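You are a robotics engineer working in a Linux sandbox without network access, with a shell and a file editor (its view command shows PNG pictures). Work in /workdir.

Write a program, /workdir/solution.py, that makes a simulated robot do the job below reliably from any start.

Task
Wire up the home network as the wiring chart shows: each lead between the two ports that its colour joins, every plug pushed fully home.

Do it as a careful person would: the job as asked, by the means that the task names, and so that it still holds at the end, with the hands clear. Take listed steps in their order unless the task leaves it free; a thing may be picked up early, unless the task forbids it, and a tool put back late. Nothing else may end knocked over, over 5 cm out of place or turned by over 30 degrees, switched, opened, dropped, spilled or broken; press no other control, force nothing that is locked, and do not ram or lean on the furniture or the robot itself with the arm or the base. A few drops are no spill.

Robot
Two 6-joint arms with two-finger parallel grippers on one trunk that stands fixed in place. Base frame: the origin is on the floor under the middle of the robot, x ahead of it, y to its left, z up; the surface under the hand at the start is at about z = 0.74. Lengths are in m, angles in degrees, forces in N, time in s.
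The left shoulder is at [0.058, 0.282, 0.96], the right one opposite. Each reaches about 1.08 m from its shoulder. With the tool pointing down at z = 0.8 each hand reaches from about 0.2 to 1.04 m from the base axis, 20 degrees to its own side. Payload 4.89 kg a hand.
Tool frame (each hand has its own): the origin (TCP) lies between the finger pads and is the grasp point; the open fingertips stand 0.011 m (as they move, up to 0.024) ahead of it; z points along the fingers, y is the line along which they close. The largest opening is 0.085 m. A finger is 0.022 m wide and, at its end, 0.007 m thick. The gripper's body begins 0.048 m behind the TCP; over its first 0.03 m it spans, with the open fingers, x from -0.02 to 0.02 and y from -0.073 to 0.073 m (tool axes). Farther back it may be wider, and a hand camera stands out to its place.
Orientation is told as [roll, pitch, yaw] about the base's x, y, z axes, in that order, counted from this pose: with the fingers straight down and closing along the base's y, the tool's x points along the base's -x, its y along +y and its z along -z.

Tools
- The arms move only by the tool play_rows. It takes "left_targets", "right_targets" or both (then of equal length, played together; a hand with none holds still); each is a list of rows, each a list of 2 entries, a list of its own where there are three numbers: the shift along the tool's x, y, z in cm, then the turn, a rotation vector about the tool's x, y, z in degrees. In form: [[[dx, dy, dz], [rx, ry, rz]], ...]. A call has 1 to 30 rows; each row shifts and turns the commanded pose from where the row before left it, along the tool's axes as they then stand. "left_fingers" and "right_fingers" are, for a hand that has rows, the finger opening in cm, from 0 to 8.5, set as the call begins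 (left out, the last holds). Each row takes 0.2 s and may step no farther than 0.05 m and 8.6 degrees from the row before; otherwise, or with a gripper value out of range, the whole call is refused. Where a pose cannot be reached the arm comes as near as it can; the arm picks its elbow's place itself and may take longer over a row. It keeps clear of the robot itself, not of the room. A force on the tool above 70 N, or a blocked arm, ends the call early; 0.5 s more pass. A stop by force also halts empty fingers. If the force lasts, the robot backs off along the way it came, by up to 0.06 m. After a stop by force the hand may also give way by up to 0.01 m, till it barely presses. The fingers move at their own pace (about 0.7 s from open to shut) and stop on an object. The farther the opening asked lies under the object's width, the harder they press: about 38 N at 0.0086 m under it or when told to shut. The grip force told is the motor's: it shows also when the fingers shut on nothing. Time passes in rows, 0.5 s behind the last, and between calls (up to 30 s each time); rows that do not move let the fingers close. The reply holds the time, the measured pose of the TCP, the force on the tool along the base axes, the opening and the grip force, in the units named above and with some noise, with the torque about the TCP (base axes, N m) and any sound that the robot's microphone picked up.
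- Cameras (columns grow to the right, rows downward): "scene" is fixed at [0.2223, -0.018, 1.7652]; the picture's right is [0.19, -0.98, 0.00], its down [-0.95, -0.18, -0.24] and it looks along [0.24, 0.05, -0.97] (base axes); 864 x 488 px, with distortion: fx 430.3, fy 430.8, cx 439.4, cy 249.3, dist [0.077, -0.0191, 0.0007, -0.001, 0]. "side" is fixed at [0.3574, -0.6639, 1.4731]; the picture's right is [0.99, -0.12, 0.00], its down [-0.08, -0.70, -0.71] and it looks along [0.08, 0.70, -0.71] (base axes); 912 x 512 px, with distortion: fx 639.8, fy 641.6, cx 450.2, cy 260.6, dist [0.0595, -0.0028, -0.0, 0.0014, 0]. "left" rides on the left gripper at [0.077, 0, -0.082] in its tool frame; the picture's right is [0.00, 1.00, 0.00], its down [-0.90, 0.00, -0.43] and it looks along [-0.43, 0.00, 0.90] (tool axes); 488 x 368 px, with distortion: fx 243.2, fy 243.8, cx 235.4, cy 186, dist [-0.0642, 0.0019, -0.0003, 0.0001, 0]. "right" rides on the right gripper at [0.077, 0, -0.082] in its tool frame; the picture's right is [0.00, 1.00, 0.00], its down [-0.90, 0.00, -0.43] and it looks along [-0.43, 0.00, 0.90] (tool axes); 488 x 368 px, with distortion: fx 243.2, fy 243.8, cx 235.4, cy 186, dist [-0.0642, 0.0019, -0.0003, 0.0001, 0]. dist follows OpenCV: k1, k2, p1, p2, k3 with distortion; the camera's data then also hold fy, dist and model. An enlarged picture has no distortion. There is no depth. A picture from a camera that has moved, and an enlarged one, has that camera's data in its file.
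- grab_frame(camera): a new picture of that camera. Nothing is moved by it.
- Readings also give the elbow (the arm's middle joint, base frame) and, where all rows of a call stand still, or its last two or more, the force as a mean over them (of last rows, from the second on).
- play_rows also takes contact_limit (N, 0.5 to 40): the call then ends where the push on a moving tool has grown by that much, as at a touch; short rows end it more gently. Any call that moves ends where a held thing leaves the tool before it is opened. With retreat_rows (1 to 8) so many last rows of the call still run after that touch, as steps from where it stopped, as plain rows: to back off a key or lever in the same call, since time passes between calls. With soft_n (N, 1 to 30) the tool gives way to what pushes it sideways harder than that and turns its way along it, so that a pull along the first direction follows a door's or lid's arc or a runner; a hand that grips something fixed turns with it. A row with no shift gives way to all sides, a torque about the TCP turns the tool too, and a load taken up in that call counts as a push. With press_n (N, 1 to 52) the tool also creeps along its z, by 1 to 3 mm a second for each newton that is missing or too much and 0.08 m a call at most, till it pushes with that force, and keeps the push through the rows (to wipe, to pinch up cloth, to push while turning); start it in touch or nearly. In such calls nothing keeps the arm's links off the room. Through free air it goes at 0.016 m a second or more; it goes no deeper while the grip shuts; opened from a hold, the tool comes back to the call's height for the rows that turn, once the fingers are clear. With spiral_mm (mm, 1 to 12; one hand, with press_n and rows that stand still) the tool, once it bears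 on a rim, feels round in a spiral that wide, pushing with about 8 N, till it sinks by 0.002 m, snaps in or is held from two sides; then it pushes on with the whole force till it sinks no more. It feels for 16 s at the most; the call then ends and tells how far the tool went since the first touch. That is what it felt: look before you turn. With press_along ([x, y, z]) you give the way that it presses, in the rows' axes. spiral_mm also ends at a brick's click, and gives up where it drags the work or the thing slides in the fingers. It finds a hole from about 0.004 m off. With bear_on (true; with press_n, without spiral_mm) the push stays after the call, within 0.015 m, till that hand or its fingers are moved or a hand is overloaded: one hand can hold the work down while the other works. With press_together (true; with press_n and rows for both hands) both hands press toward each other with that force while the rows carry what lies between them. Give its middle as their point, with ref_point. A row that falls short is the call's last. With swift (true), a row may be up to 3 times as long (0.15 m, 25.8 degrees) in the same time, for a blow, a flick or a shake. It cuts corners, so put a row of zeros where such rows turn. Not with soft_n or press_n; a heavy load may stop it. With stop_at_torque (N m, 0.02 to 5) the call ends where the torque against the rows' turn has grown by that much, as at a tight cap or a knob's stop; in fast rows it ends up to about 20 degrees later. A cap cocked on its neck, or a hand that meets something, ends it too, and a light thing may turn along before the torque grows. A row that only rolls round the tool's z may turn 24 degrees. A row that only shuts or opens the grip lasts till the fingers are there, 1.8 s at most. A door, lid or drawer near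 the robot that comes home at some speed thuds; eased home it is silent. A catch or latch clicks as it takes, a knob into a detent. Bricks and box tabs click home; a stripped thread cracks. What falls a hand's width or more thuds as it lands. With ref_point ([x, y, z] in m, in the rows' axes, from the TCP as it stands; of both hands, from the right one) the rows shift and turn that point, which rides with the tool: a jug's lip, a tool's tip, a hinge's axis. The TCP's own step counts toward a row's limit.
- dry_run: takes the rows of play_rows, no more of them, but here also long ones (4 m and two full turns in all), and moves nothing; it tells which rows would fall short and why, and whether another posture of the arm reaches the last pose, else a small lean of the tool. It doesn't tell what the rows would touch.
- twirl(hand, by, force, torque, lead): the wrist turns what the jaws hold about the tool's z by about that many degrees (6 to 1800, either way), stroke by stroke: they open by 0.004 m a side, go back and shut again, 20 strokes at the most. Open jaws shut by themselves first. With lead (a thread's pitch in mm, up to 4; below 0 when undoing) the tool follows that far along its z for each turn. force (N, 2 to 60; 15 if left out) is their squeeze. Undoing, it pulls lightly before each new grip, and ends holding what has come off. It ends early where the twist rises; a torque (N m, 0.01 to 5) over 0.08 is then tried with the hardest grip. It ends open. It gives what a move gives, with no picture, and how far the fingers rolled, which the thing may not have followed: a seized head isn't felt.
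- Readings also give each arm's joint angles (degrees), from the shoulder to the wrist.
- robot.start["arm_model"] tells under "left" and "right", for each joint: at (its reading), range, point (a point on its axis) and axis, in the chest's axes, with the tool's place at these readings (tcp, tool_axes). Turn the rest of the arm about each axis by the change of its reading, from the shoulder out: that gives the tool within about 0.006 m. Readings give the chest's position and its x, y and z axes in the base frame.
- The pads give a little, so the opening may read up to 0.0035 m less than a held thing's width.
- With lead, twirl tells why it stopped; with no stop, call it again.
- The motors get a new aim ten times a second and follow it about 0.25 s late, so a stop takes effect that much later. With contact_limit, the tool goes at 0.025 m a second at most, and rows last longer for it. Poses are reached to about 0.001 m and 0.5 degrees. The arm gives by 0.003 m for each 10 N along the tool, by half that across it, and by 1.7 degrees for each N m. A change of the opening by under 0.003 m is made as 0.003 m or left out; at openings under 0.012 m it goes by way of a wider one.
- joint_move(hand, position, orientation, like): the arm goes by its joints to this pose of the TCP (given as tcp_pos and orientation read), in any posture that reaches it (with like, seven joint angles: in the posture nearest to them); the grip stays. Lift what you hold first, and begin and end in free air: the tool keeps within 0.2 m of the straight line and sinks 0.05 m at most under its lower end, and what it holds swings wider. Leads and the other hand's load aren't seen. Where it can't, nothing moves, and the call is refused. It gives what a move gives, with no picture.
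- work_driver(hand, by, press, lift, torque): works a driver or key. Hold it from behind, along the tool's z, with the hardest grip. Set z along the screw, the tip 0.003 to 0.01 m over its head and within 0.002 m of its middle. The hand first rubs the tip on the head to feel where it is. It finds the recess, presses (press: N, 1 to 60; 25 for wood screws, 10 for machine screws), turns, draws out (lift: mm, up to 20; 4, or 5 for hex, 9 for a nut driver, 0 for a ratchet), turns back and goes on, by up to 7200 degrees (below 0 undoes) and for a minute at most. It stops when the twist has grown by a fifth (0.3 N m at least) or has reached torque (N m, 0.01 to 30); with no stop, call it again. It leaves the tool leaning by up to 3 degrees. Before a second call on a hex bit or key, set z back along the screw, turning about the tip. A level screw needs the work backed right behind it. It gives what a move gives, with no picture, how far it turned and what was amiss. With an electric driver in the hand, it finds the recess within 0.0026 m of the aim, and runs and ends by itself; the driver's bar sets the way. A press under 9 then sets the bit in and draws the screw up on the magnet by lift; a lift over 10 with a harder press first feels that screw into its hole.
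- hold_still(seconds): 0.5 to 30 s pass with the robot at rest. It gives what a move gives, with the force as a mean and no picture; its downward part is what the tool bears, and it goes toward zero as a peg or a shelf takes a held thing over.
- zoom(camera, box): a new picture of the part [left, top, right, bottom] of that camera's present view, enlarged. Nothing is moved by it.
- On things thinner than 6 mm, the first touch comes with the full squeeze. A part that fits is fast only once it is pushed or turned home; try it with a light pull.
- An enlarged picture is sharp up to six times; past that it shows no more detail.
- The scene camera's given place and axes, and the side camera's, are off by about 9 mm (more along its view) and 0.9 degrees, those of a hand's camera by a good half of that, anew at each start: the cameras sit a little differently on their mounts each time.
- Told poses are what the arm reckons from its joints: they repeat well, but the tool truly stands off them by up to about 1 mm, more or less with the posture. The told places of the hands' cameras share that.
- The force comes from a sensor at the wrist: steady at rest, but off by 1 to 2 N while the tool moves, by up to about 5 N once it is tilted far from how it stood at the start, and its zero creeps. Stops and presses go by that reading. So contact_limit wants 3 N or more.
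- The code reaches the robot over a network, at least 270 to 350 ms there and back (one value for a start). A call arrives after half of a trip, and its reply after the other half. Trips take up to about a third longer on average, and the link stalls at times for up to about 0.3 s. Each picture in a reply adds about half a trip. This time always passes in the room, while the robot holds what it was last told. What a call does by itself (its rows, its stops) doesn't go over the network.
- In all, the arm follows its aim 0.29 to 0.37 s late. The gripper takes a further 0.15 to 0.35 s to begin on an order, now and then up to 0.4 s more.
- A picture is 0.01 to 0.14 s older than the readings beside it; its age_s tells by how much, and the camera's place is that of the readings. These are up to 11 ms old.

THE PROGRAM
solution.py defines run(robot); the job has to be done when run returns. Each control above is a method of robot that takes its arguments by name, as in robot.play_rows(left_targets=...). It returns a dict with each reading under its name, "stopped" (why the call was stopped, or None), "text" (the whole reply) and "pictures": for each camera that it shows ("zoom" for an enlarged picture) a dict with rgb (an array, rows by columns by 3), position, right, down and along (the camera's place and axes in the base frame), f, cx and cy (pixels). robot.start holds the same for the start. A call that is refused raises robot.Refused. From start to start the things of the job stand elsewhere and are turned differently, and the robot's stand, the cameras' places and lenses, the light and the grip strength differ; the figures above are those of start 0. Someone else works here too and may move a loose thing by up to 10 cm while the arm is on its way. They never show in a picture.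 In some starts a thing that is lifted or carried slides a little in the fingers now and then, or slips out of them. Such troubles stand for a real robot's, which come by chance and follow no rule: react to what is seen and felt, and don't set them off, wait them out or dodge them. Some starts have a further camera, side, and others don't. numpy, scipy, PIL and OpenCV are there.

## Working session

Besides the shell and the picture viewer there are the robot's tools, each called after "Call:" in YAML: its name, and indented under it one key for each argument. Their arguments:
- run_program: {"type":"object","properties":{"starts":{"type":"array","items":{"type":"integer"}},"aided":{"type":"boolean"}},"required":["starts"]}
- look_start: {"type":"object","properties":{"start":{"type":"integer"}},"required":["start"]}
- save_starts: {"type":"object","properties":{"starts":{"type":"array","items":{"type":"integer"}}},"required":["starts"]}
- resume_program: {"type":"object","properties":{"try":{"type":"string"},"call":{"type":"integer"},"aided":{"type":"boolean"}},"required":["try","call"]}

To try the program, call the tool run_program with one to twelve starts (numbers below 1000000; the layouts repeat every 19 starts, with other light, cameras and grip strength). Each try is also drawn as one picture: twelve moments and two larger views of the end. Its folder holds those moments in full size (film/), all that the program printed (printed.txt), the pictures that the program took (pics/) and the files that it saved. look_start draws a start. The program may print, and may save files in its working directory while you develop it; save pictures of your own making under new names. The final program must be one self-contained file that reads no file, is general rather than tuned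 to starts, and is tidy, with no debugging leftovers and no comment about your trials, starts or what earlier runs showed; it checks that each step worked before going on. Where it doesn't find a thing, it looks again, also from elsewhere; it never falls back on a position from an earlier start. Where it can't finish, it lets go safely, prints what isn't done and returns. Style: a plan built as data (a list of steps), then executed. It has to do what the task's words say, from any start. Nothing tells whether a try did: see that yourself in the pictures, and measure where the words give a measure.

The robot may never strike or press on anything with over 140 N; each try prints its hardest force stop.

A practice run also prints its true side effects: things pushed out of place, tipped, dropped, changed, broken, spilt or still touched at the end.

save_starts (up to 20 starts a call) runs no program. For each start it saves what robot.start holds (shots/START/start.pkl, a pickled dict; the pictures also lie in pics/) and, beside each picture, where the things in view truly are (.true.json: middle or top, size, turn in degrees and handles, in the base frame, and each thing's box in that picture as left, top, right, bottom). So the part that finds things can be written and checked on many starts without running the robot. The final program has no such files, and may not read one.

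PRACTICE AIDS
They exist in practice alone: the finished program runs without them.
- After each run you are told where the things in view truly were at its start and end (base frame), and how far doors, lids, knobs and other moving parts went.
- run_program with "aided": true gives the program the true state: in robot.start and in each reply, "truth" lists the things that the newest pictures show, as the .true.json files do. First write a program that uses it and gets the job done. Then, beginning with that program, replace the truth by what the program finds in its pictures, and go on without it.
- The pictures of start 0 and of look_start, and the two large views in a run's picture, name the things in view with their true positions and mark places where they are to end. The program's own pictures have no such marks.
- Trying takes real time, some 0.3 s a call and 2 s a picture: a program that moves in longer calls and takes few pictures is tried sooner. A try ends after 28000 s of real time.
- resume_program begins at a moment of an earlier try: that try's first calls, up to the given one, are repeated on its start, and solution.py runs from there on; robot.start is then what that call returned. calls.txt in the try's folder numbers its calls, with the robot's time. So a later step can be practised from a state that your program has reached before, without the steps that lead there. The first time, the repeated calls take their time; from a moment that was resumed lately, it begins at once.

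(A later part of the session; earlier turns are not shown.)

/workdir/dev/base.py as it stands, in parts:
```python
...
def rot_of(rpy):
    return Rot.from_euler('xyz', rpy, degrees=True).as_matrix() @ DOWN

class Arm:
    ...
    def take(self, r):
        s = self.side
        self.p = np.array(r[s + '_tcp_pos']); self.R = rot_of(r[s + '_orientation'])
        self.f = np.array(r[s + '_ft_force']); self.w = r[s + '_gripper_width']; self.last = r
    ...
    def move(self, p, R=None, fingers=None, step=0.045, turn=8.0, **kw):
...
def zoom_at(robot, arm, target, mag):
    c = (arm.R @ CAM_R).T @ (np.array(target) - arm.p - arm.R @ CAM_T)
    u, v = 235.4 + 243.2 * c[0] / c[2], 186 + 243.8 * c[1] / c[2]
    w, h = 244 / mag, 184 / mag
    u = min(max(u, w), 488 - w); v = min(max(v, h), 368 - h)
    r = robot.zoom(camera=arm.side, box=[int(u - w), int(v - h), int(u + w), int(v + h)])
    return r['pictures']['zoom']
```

```bash
cd /workdir; cut -c1-230 runs/004_start0/printed.txt | sed "s/\['stops so far.*//" | head -48; python3 -c "
import cv2,numpy as np,pickle
log=pickle.load(open('runs/004_start0/log.pkl','rb'))
def mont(items,n,name):
    ims=[np.ascontiguousarray(e['pic']['rgb'][::-1,::-1,::-1]) for e in items]
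    while len(ims)%n: ims.append(ims[0]*0)
    cv2.imwrite(name,np.vstack([np.hstack(ims[i:i+n]) for i in range(0,len(ims),n)]))
mont([log[i] for i in (0,1,5,6,7,8,9)],4,'view/a.png')
"
```

```text
hover [0.5607 0.2307 0.8794] [0.0, -0.1, 94.0] f [0.  0.2 0.3] tq [-0.02, -0.01, 0.0] w 0.0304 0.1 None []
low [0.5606 0.2305 0.7859] [0.3, 0.0, 93.8] f [-0.3  0.2  0.1] tq [-0.01, -0.03, -0.01] w 0.0304 0.1 stopped in row 3 (left hand): the force on the tool passed its limit at 70 N (the readings are from after the stop); the commande
touch [0.5606 0.2304 0.7849] [0.4, 0.0, 93.8] f [-1.1  0.4  0.1] tq [-0.05, 0.0, -0.01] w 0.03 0.0 stopped in row 3 (left hand): the force on the tool changed by as much as was asked; the commanded pose now lies on the row's line,
up [0.5618 0.2307 0.7863] [-0.1, -0.1, 93.8] f [0.1 0.9 0.1] tq [-0.11, 0.01, -0.01] w 0.0304 0.0 None 
shut [0.5617 0.2306 0.7862] [-0.1, -0.1, 94.3] f [0.  0.5 0.2] tq [-0.08, -0.01, 0.01] w 0.0 28.0 None 
still [0.5617 0.2306 0.7862] [-0.1, -0.1, 94.3] f [0.2 0.7 0.1] tq [-0.1, 0.03, 0.0] w 0.0 28.2 None 
lift [0.5612 0.2305 0.8602] [-0.1, -0.1, 94.3] f [ 0.2  0.4 -0.3] tq [-0.05, 0.02, -0.02] w 0.0 28.4 None 
    [('yellow plug', [0.561, 0.234, 0.746], 4.0, 90), ('yellow plug', [0.601, 0.236, 0.746], 4.0, 90)]
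over [ 0.5618 -0.1023  0.8588] [0.4, 0.1, -0.2] f [-0.4  0.7 -0.1] tq [-0.09, -0.05, -0.01] w 0.0 28.0 None 
pre [ 0.575  -0.102   0.8255] [0.3, 0.2, -0.1] f [-0.2  0.   0.2] tq [0.01, -0.02, 0.0] w 0.0 28.5 None 
still [ 0.5749 -0.1019  0.8256] [0.3, 0.1, -0.1] f [-0.3  0.1  0.4] tq [0.0, -0.04, -0.01] w 0.0 27.9 None 
    [('yellow plug', [0.561, 0.234, 0.746], 4.0, 90), ('yellow plug', [0.601, 0.236, 0.746], 4.0, 90)]
push [ 0.577  -0.1018  0.8258] [0.3, 0.1, -0.1] f [-0.5  0.1  0.2] tq [0.0, -0.07, -0.01] w 0.0 27.9 None 
push [ 0.5792 -0.1024  0.8258] [0.3, 0.1, -0.1] f [-0.3  0.2 -0.1] tq [-0.02, -0.05, 0.0] w 0.0 28.5 None 
push [ 0.5813 -0.1018  0.8257] [0.3, 0.1, -0.1] f [-0.4  0.4  0.3] tq [-0.06, -0.05, -0.01] w 0.0 28.3 None 
push [ 0.5832 -0.1016  0.8246] [0.3, 0.1, -0.1] f [-0.6  0.1  0.5] tq [-0.02, -0.08, -0.01] w 0.0 28.0 None 
push [ 0.5853 -0.1021  0.8259] [0.3, 0.1, -0.1] f [-0.8  0.6 -0.2] tq [-0.08, -0.12, -0.01] w 0.0 27.7 None 
push [ 0.5874 -0.1017  0.8258] [0.3, 0.1, -0.1] f [-0.6  0.6  0. ] tq [-0.09, -0.09, -0.02] w 0.0 28.6 None 
push [ 0.5894 -0.1014  0.8257] [0.3, 0.1, -0.1] f [-0.3  0.5  0.2] tq [-0.08, -0.05, -0.01] w 0.0 28.2 None 
push [ 0.5915 -0.1022  0.8258] [0.3, 0.1, -0.1] f [-1.1  0.3  0. ] tq [-0.06, -0.17, -0.01] w 0.0 28.4 None 
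push [ 0.5935 -0.1015  0.8258] [0.3, 0.1, -0.1] f [-0.7  0.4 -0.2] tq [-0.06, -0.11, -0.02] w 0.0 28.4 None 
push [ 0.5954 -0.1012  0.8257] [0.3, 0.1, -0.1] f [-0.5  0.7  0.1] tq [-0.09, -0.09, -0.01] w 0.0 28.3 None 
push [ 0.5971 -0.1017  0.8255] [0.3, 0.2, -0.1] f [-1.3  0.7  0.4] tq [-0.1, -0.02, 0.0] w 0.0 27.5 None 
push [ 0.5972 -0.1017  0.8255] [0.3, 0.4, -0.1] f [-5.5  0.2  1. ] tq [-0.09, 0.03, 0.01] w 0.0 28.5 None 
push [ 0.5973 -0.1017  0.8256] [0.4, 0.7, -0.1] f [-12.5   3.4   2.4] tq [-0.1, 0.08, 0.05] w 0.0 27.8 None 
push [ 0.5974 -0.1018  0.8256] [0.5, 0.9, -0.1] f [-17.8   3.4   3.2] tq [-0.05, 0.25, 0.07] w 0.0 28.2 None 
    [('yellow plug', [0.561, 0.234, 0.746], 4.0, 90), ('yellow plug', [0.601, 0.236, 0.746], 4.0, 90)]
relax [ 0.5972 -0.1017  0.8252] [0.3, 0.3, -0.1] f [-3.9  1.   2.1] tq [-0.11, -0.05, 0.01] w 0.0 28.3 None 
open [ 0.5973 -0.1024  0.8248] [0.2, 0.4, -0.1] f [-2.6 -1.4  0.2] tq [-0.14, 0.05, 0.03] w 0.0295 0.1 None 
still [ 0.5973 -0.1024  0.8248] [0.2, 0.4, -0.1] f [-2.8 -1.7  0. ] tq [-0.11, 0.03, 0.03] w 0.0295 0.1 None 
lift [ 0.5982 -0.1014  0.895 ] [0.2, 0.1, 0.0] f [ 0.   0.3 -0.3] tq [-0.03, -0.01, -0.02] w 0.03 0.0 None 
    [('yellow plug', [0.561, 0.234, 0.746], 4.0, 90), ('yellow plug', [0.601, 0.236, 0.746], 4.0, 90)]
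hover [0.4548 0.2192 0.8802] [0.0, 0.0, 66.0] f [-0.1  0.  -0.3] tq [0.02, -0.03, -0.01] w 0.0268 0.0 None 
low [0.4551 0.2191 0.7755] [0.2, -0.2, 65.9] f [-0.3  0.4  0.1] tq [-0.05, -0.07, -0.01] w 0.0268 0.1 None 
touch [0.4555 0.2189 0.7639] [0.1, -0.2, 65.9] f [-0.5  0.2  0.5] tq [-0.02, -0.08, -0.01] w 0.0268 0.1 stopped in row 9 (left hand): the force on the tool changed by as much as was asked; the commanded pose now lies on the row's 
up [0.4554 0.2199 0.7649] [0.1, -0.2, 65.9] f [-0.2  0.1  0.4] tq [-0.01, -0.03, -0.01] w 0.0268 0.1 None 
shut [0.4554 0.2199 0.7649] [0.1, -0.2, 65.9] f [-0.3  0.   0.3] tq [0.0, -0.05, -0.02] w 0.012 37.8 None 
still [0.4554 0.2199 0.7649] [0.1, -0.2, 65.9] f [-0.4  0.2  0.2] tq [-0.04, -0.07, -0.01] w 0.012 37.9 None 
lift [0.455  0.2199 0.8601] [0.1, -0.2, 66.0] f [-0.5  0.7 -0.6] tq [-0.09, -0.08, -0.03] w 0.012 38.1 None 
    [('black plug', [0.42, 0.237, 0.746], -24.0, 90), ('black plug', [0.456, 0.221, 0.841], -24.0, 90)]
over [0.5641 0.1506 0.8596] [0.0, 0.0, 0.2] f [-0.4  0.3 -0.6] tq [-0.05, -0.08, -0.01] w 0.012 37.6 None 
pre [0.5784 0.1507 0.8045] [0.0, 0.0, 0.3] f [-0.5  0.2  0. ] tq [-0.02, -0.1, 0.0] w 0.012 37.8 None 
still [0.5783 0.1507 0.8046] [0.0, 0.0, 0.3] f [-0.4  0.4  0.1] tq [-0.04, -0.08, 0.0] w 0.012 38.0 None 
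    [('black plug', [0.42, 0.237, 0.746], -24.0, 90), ('black plug', [0.58, 0.15, 0.786], -90.0, 90)]
push [0.5802 0.1514 0.8046] [0.0, 0.0, 0.3] f [-0.3  0.2  0.1] tq [-0.03, -0.05, 0.0] w 0.012 37.3 None 
push [0.5822 0.1506 0.8044] [0.0, 0.0, 0.3] f [-0.3  0.5 -0.2] tq [-0.09, -0.05, -0.01] w 0.012 37.9 None 
push [0.5837 0.1504 0.8049] [-0.2, 0.0, 0.1] f [-2.4 -1.8  1.5] tq [-0.11, -0.09, -0.06] w 0.012 37.9 None 
push [0.5846 0.1501 0.805 ] [-0.1, 0.1, 0.2] f [-3.4 -0.9  1. ] tq [-0.12, -0.03, -0.04] w 0.012 38.2 None 
```

View /workdir/view/a.png

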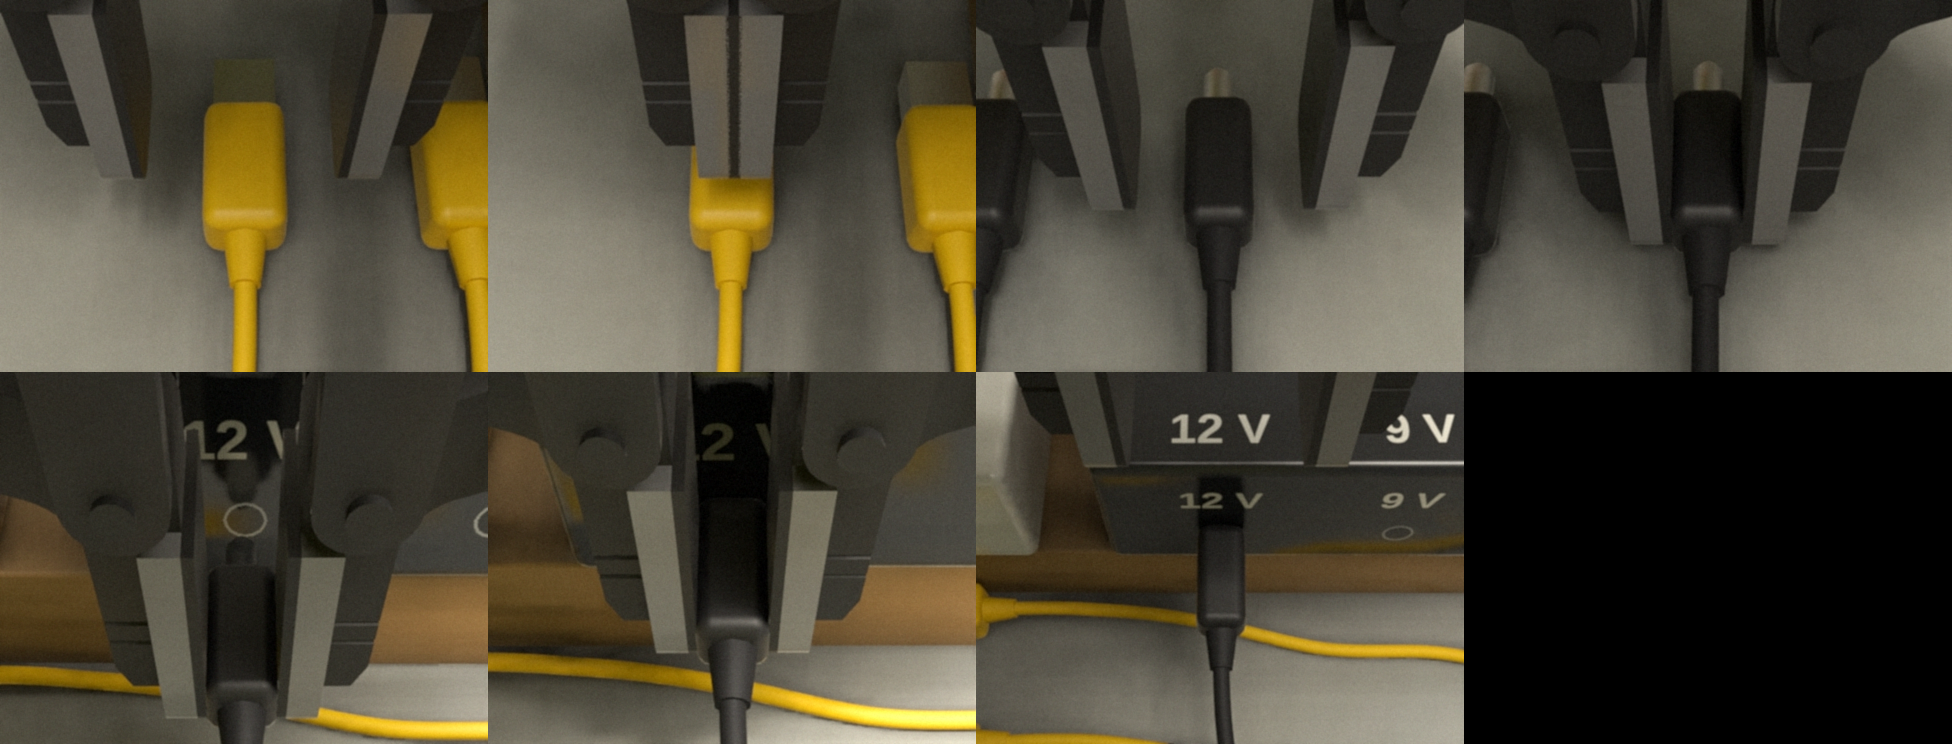

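```bash
cd /workdir; df -h . | tail -1; grep -o "the commanded pose now.*" runs/004_start0/printed.txt | head -1; cat dev/base.py > solution.py; cat >> solution.py <<'EOF'

np.set_printoptions(precision=4,suppress=True,linewidth=150)
def run(robot):
    t0=time.time()
    L, Rr = Arm(robot, 'left'), Arm(robot, 'right')
    log = []
    for A, y in ((L, 0.24), (Rr, -0.2)):
        r = A.move([0.5, y, 1.25], rot_of([0,8,0]))
    r = robot.hold_still(seconds=0.5); L.take(r); Rr.take(r)
    print(r['text'])
    for A, ys in ((L, (0.36,0.1)), (Rr, (-0.06,-0.32))):
        r = robot.grab_frame(camera=A.side)
        log.append(dict(tag='full', side=A.side, p=A.p, R=A.R, pic=r['pictures'][A.side], truth=r['truth']))
        for y in ys:
            for x in (0.33, 0.6):
                log.append(dict(tag='tile', side=A.side, p=A.p, R=A.R, pic=zoom_at(robot, A, [x,y,0.74], 3)))
    pickle.dump(log, open('log.pkl','wb'))
    print(time.time()-t0)
EOF
```

```text
/dev/vda        252G  1.6G   80G   2% /
the commanded pose now lies on the row's line, as far along as the tool got ['stops so far: 1, the hardest at 70 N', "stopped in row 3 (left hand): the force on the tool changed by as much as was asked; the commanded pose now lies on the row's line, as far along as the tool got"]
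```

Call:
run_program:
  starts: [2,3]
  aided: true

```text
start 2: the program ran to its end; ended at 10 s after 13 calls; force stops 0; side effects: none; picture: runs/005_start2/film.png
truly, at the start (base frame, m): black lead middle [0.441, 0.008, 0.743]; black plug middle [0.463, 0.148, 0.746], turned -14.0 degrees; black plug middle [0.501, 0.135, 0.746], turned -12.0 degrees; red lead middle [0.361, -0.192, 0.741]; red plug middle [0.387, -0.331, 0.746], turned -161.0 degrees; red plug middle [0.425, -0.318, 0.746], turned -161.0 degrees; white lead middle [0.433, 0.103, 0.744]; white plug middle [0.447, 0.242, 0.745], turned -14.0 degrees; white plug middle [0.486, 0.232, 0.746], turned -14.0 degrees; blue lead middle [0.492, -0.051, 0.743]; blue plug middle [0.507, -0.192, 0.746], turned -167.0 degrees; blue plug middle [0.547, -0.185, 0.746], turned -166.0 degrees; yellow lead middle [0.645, 0.037, 0.742]; yellow plug middle [0.623, 0.178, 0.746], turned 1.0 degrees; yellow plug middle [0.663, 0.179, 0.746], turned 1.0 degrees; spacer middle [0.448, -0.391, 0.746], turned 90.0 degrees
truly, at the end (base frame, m): black lead middle [0.441, 0.008, 0.743]; black plug middle [0.463, 0.148, 0.746], turned -14.0 degrees; black plug middle [0.501, 0.135, 0.746], turned -12.0 degrees; red lead middle [0.361, -0.192, 0.741]; red plug middle [0.387, -0.331, 0.746], turned -161.0 degrees; red plug middle [0.425, -0.318, 0.746], turned -161.0 degrees; white lead middle [0.433, 0.103, 0.744]; white plug middle [0.447, 0.242, 0.745], turned -14.0 degrees; white plug middle [0.486, 0.232, 0.746], turned -14.0 degrees; blue lead middle [0.492, -0.051, 0.743]; blue plug middle [0.507, -0.192, 0.746], turned -167.0 degrees; blue plug middle [0.547, -0.185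, 0.746], turned -166.0 degrees; yellow lead middle [0.645, 0.037, 0.742]; yellow plug middle [0.623, 0.178, 0.746], turned 1.0 degrees; yellow plug middle [0.663, 0.179, 0.746], turned 1.0 degrees
t: 4.9
left_tcp_pos: [0.4997, 0.2399, 1.2504]
left_orientation: [0.0, 7.9, 0.0]
left_ft_force: [-0.2, -0.7, -0.7]
left_mean force: [0.17, -0.59, -0.81]
left_wrist_torque: [0.11, 0.01, -0.01]
left_gripper_width: 0.0852
left_finger_force: 0.0
left_joint angles: [5.5, 2.1, 0.0, 70.2, 64.4, 89.3, 5.4]
left_elbow: [0.075, 0.412, 1.385]
right_tcp_pos: [0.4998, -0.2004, 1.2494]
right_orientation: [-0.2, 7.8, 0.0]
right_ft_force: [-0.3, -0.3, -0.1]
right_mean force: [-0.12, -0.44, -0.05]
right_wrist_torque: [0.04, -0.05, 0.0]
right_gripper_width: 0.0852
right_finger_force: 0.1
right_joint angles: [10.1, 4.2, 0.0, 68.2, 64.7, 88.8, 10.0]
right_elbow: [0.0899, -0.4079, 1.384]
chest position: [0.0, 0.0001, 0.96]
chest axes: [[1.0, 0.0, 0.0], [0.0, 1.0, 0.0], [0.0, 0.0, 1.0]]
13.014296531677246

start 3: the program ran to its end; ended at 10 s after 13 calls; force stops 0; side effects: none; picture: runs/005_start3/film.png
truly, at the start (base frame, m): black lead middle [0.342, 0.124, 0.744]; black plug middle [0.378, 0.26, 0.746], turned -24.0 degrees; black plug middle [0.415, 0.246, 0.746], turned -25.0 degrees; red lead middle [0.403, 0.007, 0.743]; red plug middle [0.312, -0.105, 0.746], turned 146.0 degrees; red plug middle [0.35, -0.121, 0.746], turned 155.0 degrees; white lead middle [0.37, 0.198, 0.742]; white plug middle [0.271, 0.3, 0.745], turned 35.0 degrees; white plug middle [0.304, 0.323, 0.746], turned 35.0 degrees; blue lead middle [0.393, 0.024, 0.745]; blue plug middle [0.409, -0.124, 0.747], turned -166.0 degrees; blue plug middle [0.446, -0.103, 0.746],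 turned -171.0 degrees; yellow lead middle [0.525, 0.162, 0.742]; yellow plug middle [0.477, 0.293, 0.746], turned 21.0 degrees; yellow plug middle [0.515, 0.307, 0.746], turned 21.0 degrees; wiring chart middle [0.79, 0.063, 0.948], turned -92.0 degrees
truly, at the end (base frame, m): black lead middle [0.342, 0.124, 0.744]; black plug middle [0.378, 0.26, 0.746], turned -24.0 degrees; black plug middle [0.415, 0.246, 0.746], turned -25.0 degrees; red lead middle [0.403, 0.007, 0.743]; red plug middle [0.312, -0.105, 0.746], turned 146.0 degrees; red plug middle [0.35, -0.121, 0.746], turned 155.0 degrees; white lead middle [0.37, 0.198, 0.742]; white plug middle [0.271, 0.3, 0.745], turned 35.0 degrees; white plug middle [0.304, 0.323, 0.746], turned 35.0 degrees; blue lead middle [0.393, 0.024, 0.745]; blue plug middle [0.409, -0.124, 0.747], turned -166.0 degrees; blue plug middle [0.446, -0.103, 0.746], turned -171.0 degrees; yellow lead middle [0.525, 0.162, 0.742]; yellow plug middle [0.477, 0.293, 0.746], turned 21.0 degrees; yellow plug middle [0.515, 0.307, 0.746], turned 21.0 degrees
t: 5.3
left_tcp_pos: [0.4999, 0.2397, 1.2501]
left_orientation: [0.0, 7.9, 0.0]
left_ft_force: [0.0, 0.1, 0.3]
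left_mean force: [-0.01, 0.06, 0.27]
left_wrist_torque: [-0.02, -0.03, 0.0]
left_gripper_width: 0.0852
left_finger_force: 0.0
left_joint angles: [5.5, 2.1, 0.0, 70.3, 64.5, 89.2, 5.5]
left_elbow: [0.0749, 0.4121, 1.385]
right_tcp_pos: [0.4998, -0.1999, 1.2504]
right_orientation: [0.0, 8.1, 0.1]
right_ft_force: [-0.6, 0.3, -0.3]
right_mean force: [-0.5, 0.38, -0.05]
right_wrist_torque: [-0.02, -0.07, -0.01]
right_gripper_width: 0.0852
right_finger_force: 0.0
right_joint angles: [10.0, 4.4, 0.0, 67.7, 64.2, 88.6, 9.8]
right_elbow: [0.091, -0.407, 1.3838]
chest position: [-0.0001, 0.0, 0.96]
chest axes: [[1.0, 0.0, 0.0], [0.0, 1.0, 0.0], [0.0, 0.0, 1.0]]
12.29384970664978
```

```bash
cd /workdir; ls runs; cat > dev/mont.py <<'EOF'
import cv2,numpy as np,pickle
def mont(ims,n,name,flip=True,scale=1):
    ims=[np.ascontiguousarray((im[::-1,::-1] if flip else im)[...,::-1]) for im in ims]
    h=max(i.shape[0] for i in ims); w=max(i.shape[1] for i in ims)
    ims=[cv2.copyMakeBorder(i,0,h-i.shape[0],0,w-i.shape[1],0) for i in ims]
    while len(ims)%n: ims.append(ims[0]*0)
    o=np.vstack([np.hstack(ims[i:i+n]) for i in range(0,len(ims),n)])
    if scale!=1: o=cv2.resize(o,None,fx=scale,fy=scale,interpolation=cv2.INTER_AREA)
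    cv2.imwrite(name,o)
EOF
python3 -c "
import glob
from dev.mont import *
log=pickle.load(open(glob.glob('runs/*start3/log.pkl')[0],'rb'))
mont([log[i]['pic']['rgb'] for i in (0,2,4,1,3,5)],3,'view/a.png')
"
```

```text
002_start0
003_start0
004_start0
005_start2
005_start3
```

View /workdir/view/a.png

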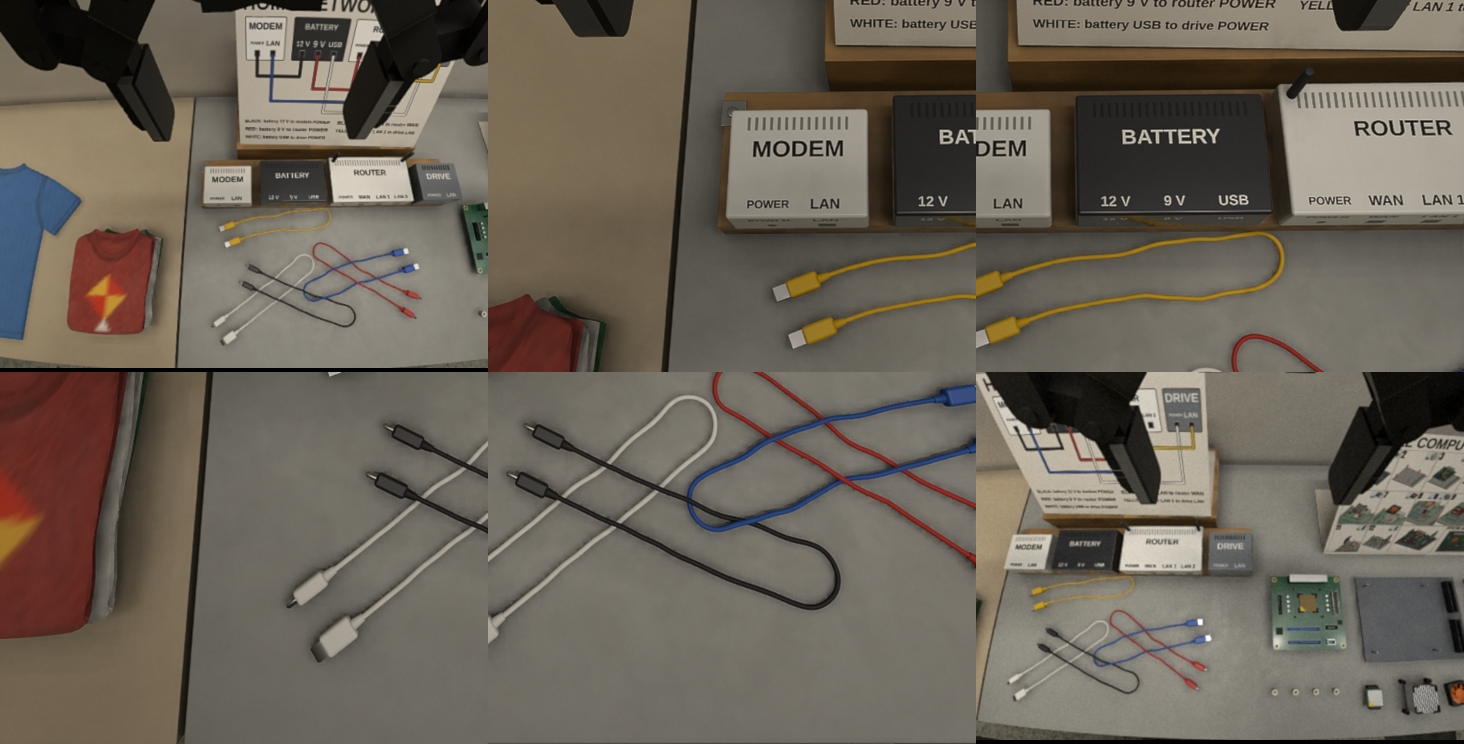

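```bash
cd /workdir; cat >> dev/base.py <<'EOF'

np.set_printoptions(precision=4,suppress=True,linewidth=150)
OUT=open('out.txt','w') if os.path.exists('.link') else None
def say(*a): print(*a,file=OUT,flush=True)
LOG=[]
def st(A, tag, r):
    say(tag, A.p, r[A.side+'_orientation'], 'f', A.f, 'w', A.w, r[A.side+'_finger_force'], [l for l in r['text'].split('\n') if not l.startswith(('left','right','t:','chest','stops so far'))], r['stopped'] or '')
def shot(A, tag, target, mag):
    LOG.append(dict(tag=tag, side=A.side, p=A.p, R=A.R, pic=zoom_at(A.robot, A, target, mag), w=A.w))
    pickle.dump(LOG, open('log.pkl','wb'))
def truth(A, name):
    r = A.robot.grab_frame(camera='scene'); T = r['truth']
    r = A.robot.grab_frame(camera=A.side); T = T + r['truth']
    T = sorted({(tuple(t['centre']), t.get('yaw'), t.get('tilt')) for t in T if name in t['name'] and 'plug' in t['name']})
    say('   ', T); return T
EOF
cat dev/base.py > solution.py; cat >> solution.py <<'EOF'

def run(robot):
    L, Rr = Arm(robot, 'left'), Arm(robot, 'right')
    r = Rr.move([0.45, -0.5, 1.15], rot_of([0,0,0]))
    r = robot.dry_run(right_targets=[[[0,0,10],[0,0,0]],[[30,20,30],[0,0,0]],[[-80,0,0],[0,0,0]]]); say(r)
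    r = robot.dry_run(right_targets=[[[0,0,10],[0,0,0]]]); say(r)
    st(Rr,'far',Rr.move([1.0,-0.5,1.35])); say(Rr.last['text'])
    st(Rr,'back10',Rr.move([0.9,-0.5,1.35]))
    Rr.cp,Rr.cR=Rr.p,Rr.R
    st(Rr,'home',Rr.move([0.45, -0.5, 1.15], rot_of([0,0,0])))
    R = rot_of([0,0,0])
    for c, to in (([0.561,0.234],0.48), ([0.601,0.236],0.53)):
        g = np.array([min(c[0],0.594), c[1]-0.002, 0])
        st(L,'hover',L.move(g+[0,0,0.88],R,fingers=0))
        st(L,'low',L.move(g+[0,0,0.785],R,step=0.02))
        st(L,'touch',L.move(g+[0,0,0.765],R,contact_limit=4,step=0.002))
        L.cp,L.cR=L.p,L.R
        n=int(abs(to-g[0])/0.004)
        r=robot.play_rows(left_targets=[[[0,0,0],[0,0,0]]]*3+[[[0.4,0,0],[0,0,0]]]*n,press_n=5); L.take(r); st(L,'drag',r)
        shot(L,'drag',L.p-[0,0,0.03],2)
        L.cp,L.cR=L.p,L.R
        st(L,'up',L.move(L.p+[0,0,0.08],R))
        T=truth(L,'yellow')
    c,yaw,_=T[0]; yaw+=90
    d = np.array([math.cos(math.radians(yaw)), math.sin(math.radians(yaw)), 0]); tip=0.013
    g = np.array([c[0],c[1],0]) + d * (0.049 / 2 - tip-0.015)
    R = rot_of([0, 0, yaw])
    st(L, 'hover', L.move(g + [0,0,0.88], R, fingers=3.0))
    st(L, 'low', L.move(g + [0,0,0.785], R,step=0.02))
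    st(L, 'touch', L.move(g + [0,0,0.755], R, contact_limit=4, step=0.002))
    st(L, 'up', L.move(g + [0,0,L.p[2] + 0.002], R))
    st(L, 'shut', L.move(L.cp, R, fingers=0))
    h = L.p[2] - 0.7465
    shot(L, 'held', g + [0,0,0.746], 4)
    st(L, 'lift', L.move(g + [0,0,0.86], R, step=0.02))
    R = rot_of([0,0,0]); port=-0.1018
    xf = 0.6087 - 0.015 - tip
    st(L, 'over', L.move([xf - 0.02, port, 0.86], R, step=0.02))
    st(L, 'pre', L.move([xf - 0.006, port, 0.786 + h], R, step=0.02))
    shot(L, 'pre', [0.59, port, 0.786], 4)
    truth(L,'yellow')
    for dy,dz in ((0,0),(1,0),(2,0),(3,0),(-1,0),(-2,0),(0,1),(0,2),(0,3),(0,4),(0,-1),(0,-2),(0,-3)):
        L.move([xf - 0.004, port+dy/1000, 0.786 + h+dz/1000], R)
        p0=L.p
        r=L.move(L.cp+[0.008,0,0],R,step=0.001)
        say(dy,dz,((p0-[xf,port,0.786+h])*1000).round(1),((L.p-[xf,port,0.786+h])*1000).round(1),L.f,'heard' in r['text'])
    L.move([xf - 0.003, port+0.003, 0.786 + h+0.002], R)
    r=robot.play_rows(left_targets=[[[0,0,0],[0,0,0]]]*10,press_n=45,spiral_mm=5,press_along=[-1,0,0]); L.take(r); st(L,'spiral',r)
    say([k for k in r])
    truth(L,'yellow')
    r=robot.play_rows(left_targets=[[[0,0,0],[0,0,0]]]*3); L.take(r); st(L,'still',r)
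    shot(L, 'in', [0.59, port, 0.786], 4)
EOF
```

```text
(no output)
```

Call:
run_program:
  starts: [0]
  aided: true

```text
start 0: the program ran to its end; ended at 125 s after 66 calls; force stops 0; side effects: net yellow lead a is still touched; picture: runs/006_start0/film.png
truly, at the start (base frame, m): black lead middle [0.382, 0.101, 0.742]; black plug middle [0.42, 0.237, 0.746], turned -24.0 degrees; black plug middle [0.456, 0.221, 0.746], turned -24.0 degrees; red lead middle [0.402, -0.049, 0.744]; red plug middle [0.347, -0.18, 0.746], turned 163.0 degrees; red plug middle [0.383, -0.187, 0.746], turned 170.0 degrees; white lead middle [0.273, 0.115, 0.742]; white plug middle [0.302, 0.253, 0.745], turned -20.0 degrees; white plug middle [0.34, 0.239, 0.746], turned -20.0 degrees; blue lead middle [0.454, -0.152, 0.742]; blue plug middle [0.518, -0.28, 0.746], turned -146.0 degrees; blue plug middle [0.551, -0.256, 0.746], turned -146.0 degrees; yellow lead middle [0.568, 0.095, 0.742]; yellow plug middle [0.561, 0.234, 0.746], turned 4.0 degrees; yellow plug middle [0.601, 0.236, 0.746], turned 4.0 degrees; wiring chart middle [0.839, 0.015, 0.948], turned -90.0 degrees
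truly, at the end (base frame, m): black lead middle [0.382, 0.101, 0.742]; black plug middle [0.42, 0.237, 0.746], turned -24.0 degrees; black plug middle [0.456, 0.221, 0.746], turned -24.0 degrees; red lead middle [0.402, -0.049, 0.744]; red plug middle [0.347, -0.18, 0.746], turned 163.0 degrees; red plug middle [0.383, -0.187, 0.746], turned 170.0 degrees; white lead middle [0.273, 0.115, 0.742]; white plug middle [0.302, 0.253, 0.745], turned -20.0 degrees; white plug middle [0.34, 0.239, 0.746], turned -20.0 degrees; blue lead middle [0.453, -0.152, 0.742]; blue plug middle [0.518, -0.28, 0.746], turned -146.0 degrees; blue plug middle [0.551, -0.256, 0.746], turned -146.0 degrees; yellow lead middle [0.522, -0.086, 0.752]; yellow plug middle [0.596, -0.102, 0.787], turned -90.0 degrees; yellow plug middle [0.551, 0.09, 0.746], turned -2.0 degrees; wiring chart middle [0.839, 0.015, 0.948], turned -90.0 degrees
```

```bash
cd /workdir; cut -c1-520 runs/006_start0/out.txt | grep -v "^left_\|^right_\|^chest"
```

```text
{'stopped': None, 'text': "right hand would fall short: row 2, 3 (row 2: the arm would meet the robot's body; short by 0.191 m and 0.0 degrees; another posture of the arm reaches the last pose)", 'right hand would fall short': "row 2, 3 (row 2: the arm would meet the robot's body; short by 0.191 m and 0.0 degrees; another posture of the arm reaches the last pose)", 'truth': [{'name': 'black lead', 'centre': [0.382, 0.101, 0.742], 'corners': [[0.326, 0.012, 0.742], [0.354, -0.002, 0.742], [0.448, 0.202, 0.746], [0.4
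{'stopped': None, 'text': 'every row is in reach', 'every row is in reach': '', 'truth': [{'name': 'black lead', 'centre': [0.382, 0.101, 0.742], 'corners': [[0.326, 0.012, 0.742], [0.354, -0.002, 0.742], [0.448, 0.202, 0.746], [0.411, 0.218, 0.746]], 'top_z': 0.746}, {'name': 'black plug', 'centre': [0.42, 0.237, 0.746], 'size': [0.012, 0.012, 0.046], 'yaw': -24.0, 'tilt': 90, 'foot_top_z': [0.74, 0.752]}, {'name': 'black plug', 'centre': [0.456, 0.221, 0.746], 'size': [0.012, 0.012, 0.046], 'yaw': -24.0, 'tilt': 
far [ 0.7729 -0.5     1.2674] [0.0, -0.1, 0.1] f [ 0.5 -0.1  0.4] w 0.0852 0.1 [] 
t: 7.1
right hand out of reach, approached as far as the arm can: row 9 (row 9: joint 3 at its end (1 is at the shoulder); short by 0.032 m and 0.0 degrees)
right joints allow a turn about the tool's z of: [190.0, -150.0]
back10 [ 0.674  -0.5     1.2671] [0.0, 0.1, 0.1] f [ 0.5 -0.3  0.2] w 0.0852 0.0 [] 
home [ 0.4507 -0.4998  1.1495] [0.0, -0.1, 0.1] f [0.3 0.  0.5] w 0.0852 0.0 [] 
hover [0.5609 0.2317 0.8805] [0.1, 0.1, 0.1] f [0.1 0.6 0.4] w 0.0 29.4 [] 
low [0.5608 0.2315 0.7849] [0.1, 0.2, 0.0] f [-0.1  0.1  0.8] w 0.0 29.0 [] 
touch [0.5607 0.2317 0.7768] [0.1, 0.2, 0.0] f [0.  0.  1.3] w 0.0 28.0 ["stopped in row 8 (left hand): the force on the tool changed by as much as was asked; the commanded pose now lies on the row's line, as far along as the tool got"] stopped in row 8 (left hand): the force on the tool changed by as much as was asked; the commanded pose now lies on the row's line, as far along as the tool got
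drag [0.481  0.2319 0.7642] [0.1, 0.2, 0.0] f [0.1 0.2 0.4] w 0.0 29.4 [] 
up [0.4804 0.232  0.8448] [0.0, -0.3, 0.0] f [-0.2  0.1 -0.3] w 0.0 29.1 [] 
    [((0.536, 0.234, 0.746), 11.0, 90), ((0.601, 0.236, 0.746), 4.0, 90)]
hover [0.594  0.2342 0.8805] [0.0, -0.1, 0.0] f [-0.5  0.3 -0.7] w 0.0 29.5 [] 
low [0.5934 0.2338 0.7854] [0.0, -0.2, 0.0] f [0.4 0.3 0. ] w 0.0 28.9 [] 
touch [0.5931 0.2338 0.782 ] [0.0, -0.3, 0.0] f [-0.2  0.1  0.1] w 0.0 29.3 ["stopped in row 4 (left hand): the force on the tool changed by as much as was asked; the commanded pose now lies on the row's line, as far along as the tool got"] stopped in row 4 (left hand): the force on the tool changed by as much as was asked; the commanded pose now lies on the row's line, as far along as the tool got
drag [0.5353 0.234  0.764 ] [0.0, -0.4, 0.0] f [2.6 1.  4.1] w 0.0 29.5 [] 
up [0.534  0.2338 0.8411] [-0.1, 0.2, 0.0] f [0.1 0.6 0. ] w 0.0 29.2 [] 
    [((0.514, 0.231, 0.746), 22.0, 90), ((0.601, 0.236, 0.746), 4.0, 90)]
hover [0.5144 0.2284 0.8786] [0.2, 0.3, 112.1] f [ 0.   0.5 -0.8] w 0.03 0.0 [] 
low [0.5141 0.2281 0.7832] [0.2, 0.2, 112.0] f [-0.1  0.6  0.3] w 0.03 0.1 [] 
touch [0.5137 0.2281 0.7636] [0.2, 0.2, 112.0] f [-0.3  0.2  1. ] w 0.03 0.1 ["stopped in row 12 (left hand): the force on the tool changed by as much as was asked; the commanded pose now lies on the row's line, as far along as the tool got"] stopped in row 12 (left hand): the force on the tool changed by as much as was asked; the commanded pose now lies on the row's line, as far along as the tool got
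up [0.5158 0.2273 0.7655] [0.1, -0.3, 112.0] f [-0.4  0.2 -0.2] w 0.03 0.0 [] 
shut [0.5158 0.2274 0.7654] [0.1, -0.3, 112.0] f [-0.3  0.2  0.1] w 0.0149 37.9 [] 
lift [0.5155 0.2275 0.86  ] [0.1, -0.3, 112.0] f [-0.1  0.1 -0.7] w 0.0149 37.9 [] 
over [ 0.5608 -0.102   0.8588] [0.2, 0.1, -0.1] f [-0.3  0.8 -0.1] w 0.0151 37.4 [] 
pre [ 0.5751 -0.1028  0.8042] [0.1, 0.1, 0.0] f [0.  0.4 0.4] w 0.0151 38.1 [] 
    [((0.556, 0.108, 0.746), -2.0, 90), ((0.579, -0.103, 0.785), -90.0, 90)]
0 0 [-3.9 -0.8 -1.2] [ 0.3 -0.4 -1.1] [-12.1   3.2   2.9] False
1 0 [-2.7  0.8 -1.2] [ 3.5  0.3 -0.5] [-4.3 -0.3  3.1] False
2 0 [-2.8  1.2 -1.4] [ 3.5  0.4 -0.6] [-4.1 -0.6  2.2] False
3 0 [-2.9  2.5 -1.8] [-1.2  2.3 -1.3] [-17.1   1.7   3.8] False
-1 0 [-2.7 -1.7 -1.4] [ 3.  -0.3 -0.7] [-7.8  6.3  1.8] False
-2 0 [-2.8 -2.3 -0.9] [-1.3 -2.8 -0.6] [-18.2   3.4   5.3] False
0 1 [-2.8 -0.7  0.2] [ 4.   0.2 -0.7] [-4.3  1.9 -1.3] False
0 2 [-2.3 -0.3  0.8] [ 3.9 -0.1  0. ] [-4.4  2.4 -1.3] False
0 3 [-2.1 -0.3  2.3] [ 4.2 -0.2  0.7] [-3.9  1.7 -1.5] False
0 4 [-2.7 -0.4  3. ] [ 4.1 -0.1  1.3] [-4.9  2.3 -1.5] False
0 -1 [-1.9 -0.3 -2.2] [-0.4 -0.7 -1.2] [-17.9   3.1   5.5] False
0 -2 [-2.4  0.  -3.3] [-0.9 -0.9 -2.9] [-19.7   2.7   4.1] False
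0 -3 [-2.2 -0.3 -4. ] [-1.1 -0.9 -3.9] [-20.    2.7   3.9] False
spiral [ 0.5964 -0.1019  0.8054] [0.2, 8.3, -0.1] f [-5.7  0.9  3.4] w 0.0149 37.9 ['the left tool went since the first touch: [0.017, -0.0025, -0.0006]', 'heard: snap', 'stopped in row 10 (left hand): it sank and bears again, or is held from two sides; the commanded pose is now the measured one'] stopped in row 10 (left hand): it sank and bears again, or is held from two sides; the commanded pose is now the measured one
['stopped', 'text', 't', 'left_tcp_pos', 'left_orientation', 'left_ft_force', 'left_mean force', 'left_wrist_torque', 'left_gripper_width', 'left_finger_force', 'left_joint angles', 'left_elbow', 'right_tcp_pos', 'right_orientation', 'right_ft_force', 'right_mean force', 'right_wrist_torque', 'right_gripper_width', 'right_finger_force', 'right_joint angles', 'right_elbow', "left joints allow a turn about the tool's z of", 'the left tool went since the first touch', 'chest position', 'chest axes', 'heard', 'stopped 
    [((0.551, 0.09, 0.746), -2.0, 90), ((0.596, -0.102, 0.787), -90.0, 88)]
still [ 0.5964 -0.1019  0.8054] [0.3, 8.2, -0.1] f [-5.5  0.7  3.5] w 0.0149 37.8 [] 
```

```bash
cd /workdir; cat dev/base.py > solution.py; cat >> solution.py <<'EOF'

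def run(robot):
    L, Rr = Arm(robot, 'left'), Arm(robot, 'right')
    r = Rr.move([0.45, -0.5, 1.15], rot_of([0,0,0]))
    for name, c, yaw, dz, R, off in (('yellow',[0.561,0.234],0,0.001,rot_of([0,0,0]),-0.004), ('yellow',[0.601,0.236],0,0.002,rot_of([0,-12,0]),-0.012), ('black',[0.42,0.237],0,0.001,rot_of([0,0,0]),0)):
        g = np.array([c[0]+off, c[1]-0.002, 0])
        st(L,'hover',L.move(g+[0,0,0.88],R,fingers=0))
        L.move(g+[0,0,0.79],R,step=0.02)
        L.move(g+[0,0,0.765],R,contact_limit=4,step=0.002); say(L.p,L.f)
        L.cp,L.cR=L.p,L.R
        st(L,'press',L.move(L.p-[0,0,dz]))
        for i in range(5):
            st(L,'drag',L.move(L.cp-[0.008,0,0],step=0.002))
            if i in (0,1,3): shot(L,'drag',L.p+L.R@[0,0,0.03],3)
            truth(L,name)
        st(L,'up',L.move(L.cp+[0,0,0.08],R))
        shot(L,'drag',L.p-[0,0,0.11],3)
EOF
```

```text
(no output)
```

Call:
run_program:
  starts: [0]
  aided: true

```text
start 0: the program ran to its end; ended at 83 s after 73 calls; force stops 0; side effects: none; picture: runs/007_start0/film.png
truly, at the start (base frame, m): black lead middle [0.382, 0.101, 0.742]; black plug middle [0.42, 0.237, 0.746], turned -24.0 degrees; black plug middle [0.456, 0.221, 0.746], turned -24.0 degrees; red lead middle [0.402, -0.049, 0.744]; red plug middle [0.347, -0.18, 0.746], turned 163.0 degrees; red plug middle [0.383, -0.187, 0.746], turned 170.0 degrees; white lead middle [0.273, 0.115, 0.742]; white plug middle [0.302, 0.253, 0.745], turned -20.0 degrees; white plug middle [0.34, 0.239, 0.746], turned -20.0 degrees; blue lead middle [0.454, -0.152, 0.742]; blue plug middle [0.518, -0.28, 0.746], turned -146.0 degrees; blue plug middle [0.551, -0.256, 0.746], turned -146.0 degrees;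 yellow lead middle [0.568, 0.095, 0.742]; yellow plug middle [0.561, 0.234, 0.746], turned 4.0 degrees; yellow plug middle [0.601, 0.236, 0.746], turned 4.0 degrees; wiring chart middle [0.839, 0.015, 0.948], turned -90.0 degrees
truly, at the end (base frame, m): black lead middle [0.372, 0.098, 0.742]; black plug middle [0.38, 0.238, 0.746], turned -22.0 degrees; black plug middle [0.456, 0.221, 0.746], turned -24.0 degrees; red lead middle [0.402, -0.049, 0.744]; red plug middle [0.347, -0.18, 0.746], turned 163.0 degrees; red plug middle [0.383, -0.187, 0.746], turned 170.0 degrees; white lead middle [0.273, 0.115, 0.742]; white plug middle [0.302, 0.253, 0.745], turned -20.0 degrees; white plug middle [0.34, 0.239, 0.746], turned -20.0 degrees; blue lead middle [0.454, -0.152, 0.742]; blue plug middle [0.518, -0.28, 0.746], turned -146.0 degrees; blue plug middle [0.551, -0.256, 0.746], turned -146.0 degrees; yellow lead middle [0.559, 0.094, 0.742]; yellow plug middle [0.522, 0.233, 0.746], turned 8.0 degrees; yellow plug middle [0.599, 0.237, 0.746], turned 5.0 degrees; folded white t-shirt middle [0.45, 0.505, 0.771], turned -89.0 degrees
```

```bash
cd /workdir; cut -c1-120 runs/007_start0/out.txt; python3 -c "
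from dev.mont import *
log=pickle.load(open('runs/007_start0/log.pkl','rb'))
mont([e['pic']['rgb'] for e in log],4,'view/a.png',scale=0.7)
"
```

```text
hover [0.5566 0.2321 0.8801] [0.1, 0.2, 0.0] f [0.4 0.5 0.5] w 0.0 29.5 [] 
[0.5569 0.2319 0.7769] [0.5 0.7 1. ]
press [0.557  0.2319 0.7768] [0.1, 0.2, 0.0] f [-0.2  0.5  3.2] w 0.0 28.0 [] 
drag [0.5498 0.2317 0.7768] [0.1, 0.0, 0.1] f [1.8 0.7 2.8] w 0.0 27.8 [] 
    [((0.554, 0.233, 0.746), 4.0, 90), ((0.601, 0.236, 0.746), 4.0, 90)]
drag [0.541  0.2319 0.7766] [0.1, 0.0, 0.1] f [2.2 0.8 3.3] w 0.0 28.4 [] 
    [((0.545, 0.234, 0.746), 4.0, 90), ((0.601, 0.236, 0.746), 4.0, 90)]
drag [0.5335 0.2318 0.7766] [0.1, 0.0, 0.1] f [1.9 0.2 3.2] w 0.0 28.2 [] 
    [((0.538, 0.233, 0.746), 4.0, 90), ((0.601, 0.236, 0.746), 4.0, 90)]
drag [0.5252 0.2325 0.7767] [0.0, 0.0, 0.0] f [2.  0.3 3.2] w 0.0 28.0 [] 
    [((0.529, 0.234, 0.746), 4.0, 90), ((0.601, 0.236, 0.746), 4.0, 90)]
drag [0.5176 0.232  0.7765] [0.0, 0.0, 0.0] f [2.  0.6 3. ] w 0.0 28.4 [] 
    [((0.522, 0.234, 0.746), 4.0, 90), ((0.601, 0.236, 0.746), 4.0, 90)]
up [0.5161 0.2321 0.8552] [0.0, -0.3, 0.0] f [ 0.   0.5 -0.8] w 0.0 29.1 [] 
hover [0.5889 0.2335 0.8804] [-0.1, -12.1, 0.0] f [-1.3 -0.1 -0.4] w 0.0 29.0 [] 
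[0.5893 0.2335 0.7764] [-0.2 -0.5  0.3]
press [0.5893 0.2335 0.7763] [-0.1, -12.3, 0.0] f [-1.5  0.2  4.6] w 0.0 29.0 [] 
drag [0.5815 0.2336 0.775 ] [-0.2, -12.3, 0.0] f [ 0.1 -0.2  1.8] w 0.0 29.4 [] 
    [((0.522, 0.233, 0.746), 8.0, 90), ((0.598, 0.236, 0.748), 4.0, 90)]
drag [0.5728 0.2342 0.7738] [-0.2, -12.2, 0.0] f [ 0.  -0.2 -0.1] w 0.0 29.8 [] 
    [((0.522, 0.233, 0.746), 8.0, 90), ((0.599, 0.237, 0.746), 5.0, 90)]
drag [0.5643 0.2335 0.7736] [-0.2, -12.2, 0.0] f [-0.3  0.  -0.3] w 0.0 29.2 [] 
    [((0.522, 0.233, 0.746), 8.0, 90), ((0.599, 0.237, 0.746), 5.0, 90)]
drag [0.5564 0.2338 0.774 ] [-0.2, -12.2, 0.0] f [-0.1  0.  -0.1] w 0.0 29.4 [] 
    [((0.522, 0.233, 0.746), 8.0, 90), ((0.599, 0.237, 0.746), 5.0, 90)]
drag [0.5484 0.2342 0.7731] [-0.2, -12.2, 0.0] f [-0.3  0.1 -0.4] w 0.0 29.0 [] 
    [((0.522, 0.233, 0.746), 8.0, 90), ((0.599, 0.237, 0.746), 5.0, 90)]
up [0.5481 0.234  0.8527] [0.3, -12.2, 0.0] f [-0.7  0.  -0.9] w 0.0 29.2 [] 
hover [0.4183 0.2348 0.8784] [0.1, -0.4, 0.0] f [ 0.1  0.2 -0.3] w 0.0 29.3 [] 
[0.4195 0.2349 0.7758] [-0.3 -0.1  1.2]
press [0.4194 0.2349 0.7757] [0.1, -0.2, 0.0] f [-0.3  0.9  3.5] w 0.0 27.9 [] 
drag [0.4116 0.2355 0.7759] [0.1, -0.3, 0.0] f [1.8 0.  2.7] w 0.0 28.1 [] 
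    [((0.412, 0.238, 0.746), -24.0, 90), ((0.456, 0.221, 0.746), -24.0, 90)]
drag [0.4036 0.2352 0.776 ] [0.1, -0.3, 0.0] f [1.7 0.5 2.7] w 0.0 29.1 [] 
    [((0.404, 0.238, 0.746), -24.0, 90), ((0.456, 0.221, 0.746), -24.0, 90)]
drag [0.396  0.2354 0.7757] [0.1, -0.3, 0.0] f [1.6 1.3 2.6] w 0.0 28.1 [] 
    [((0.396, 0.238, 0.746), -24.0, 90), ((0.456, 0.221, 0.746), -24.0, 90)]
drag [0.3877 0.235  0.776 ] [0.1, -0.3, 0.0] f [1.7 0.9 2.8] w 0.0 27.6 [] 
    [((0.388, 0.237, 0.746), -24.0, 90), ((0.456, 0.221, 0.746), -24.0, 90)]
drag [0.3798 0.2355 0.7759] [0.1, -0.3, 0.0] f [1.7 1.  2.6] w 0.0 27.8 [] 
    [((0.38, 0.238, 0.746), -24.0, 90), ((0.456, 0.221, 0.746), -24.0, 90)]
up [0.3801 0.2345 0.8549] [0.0, 0.2, 0.0] f [-0.2  0.5 -0.4] w 0.0 28.6 [] 
```

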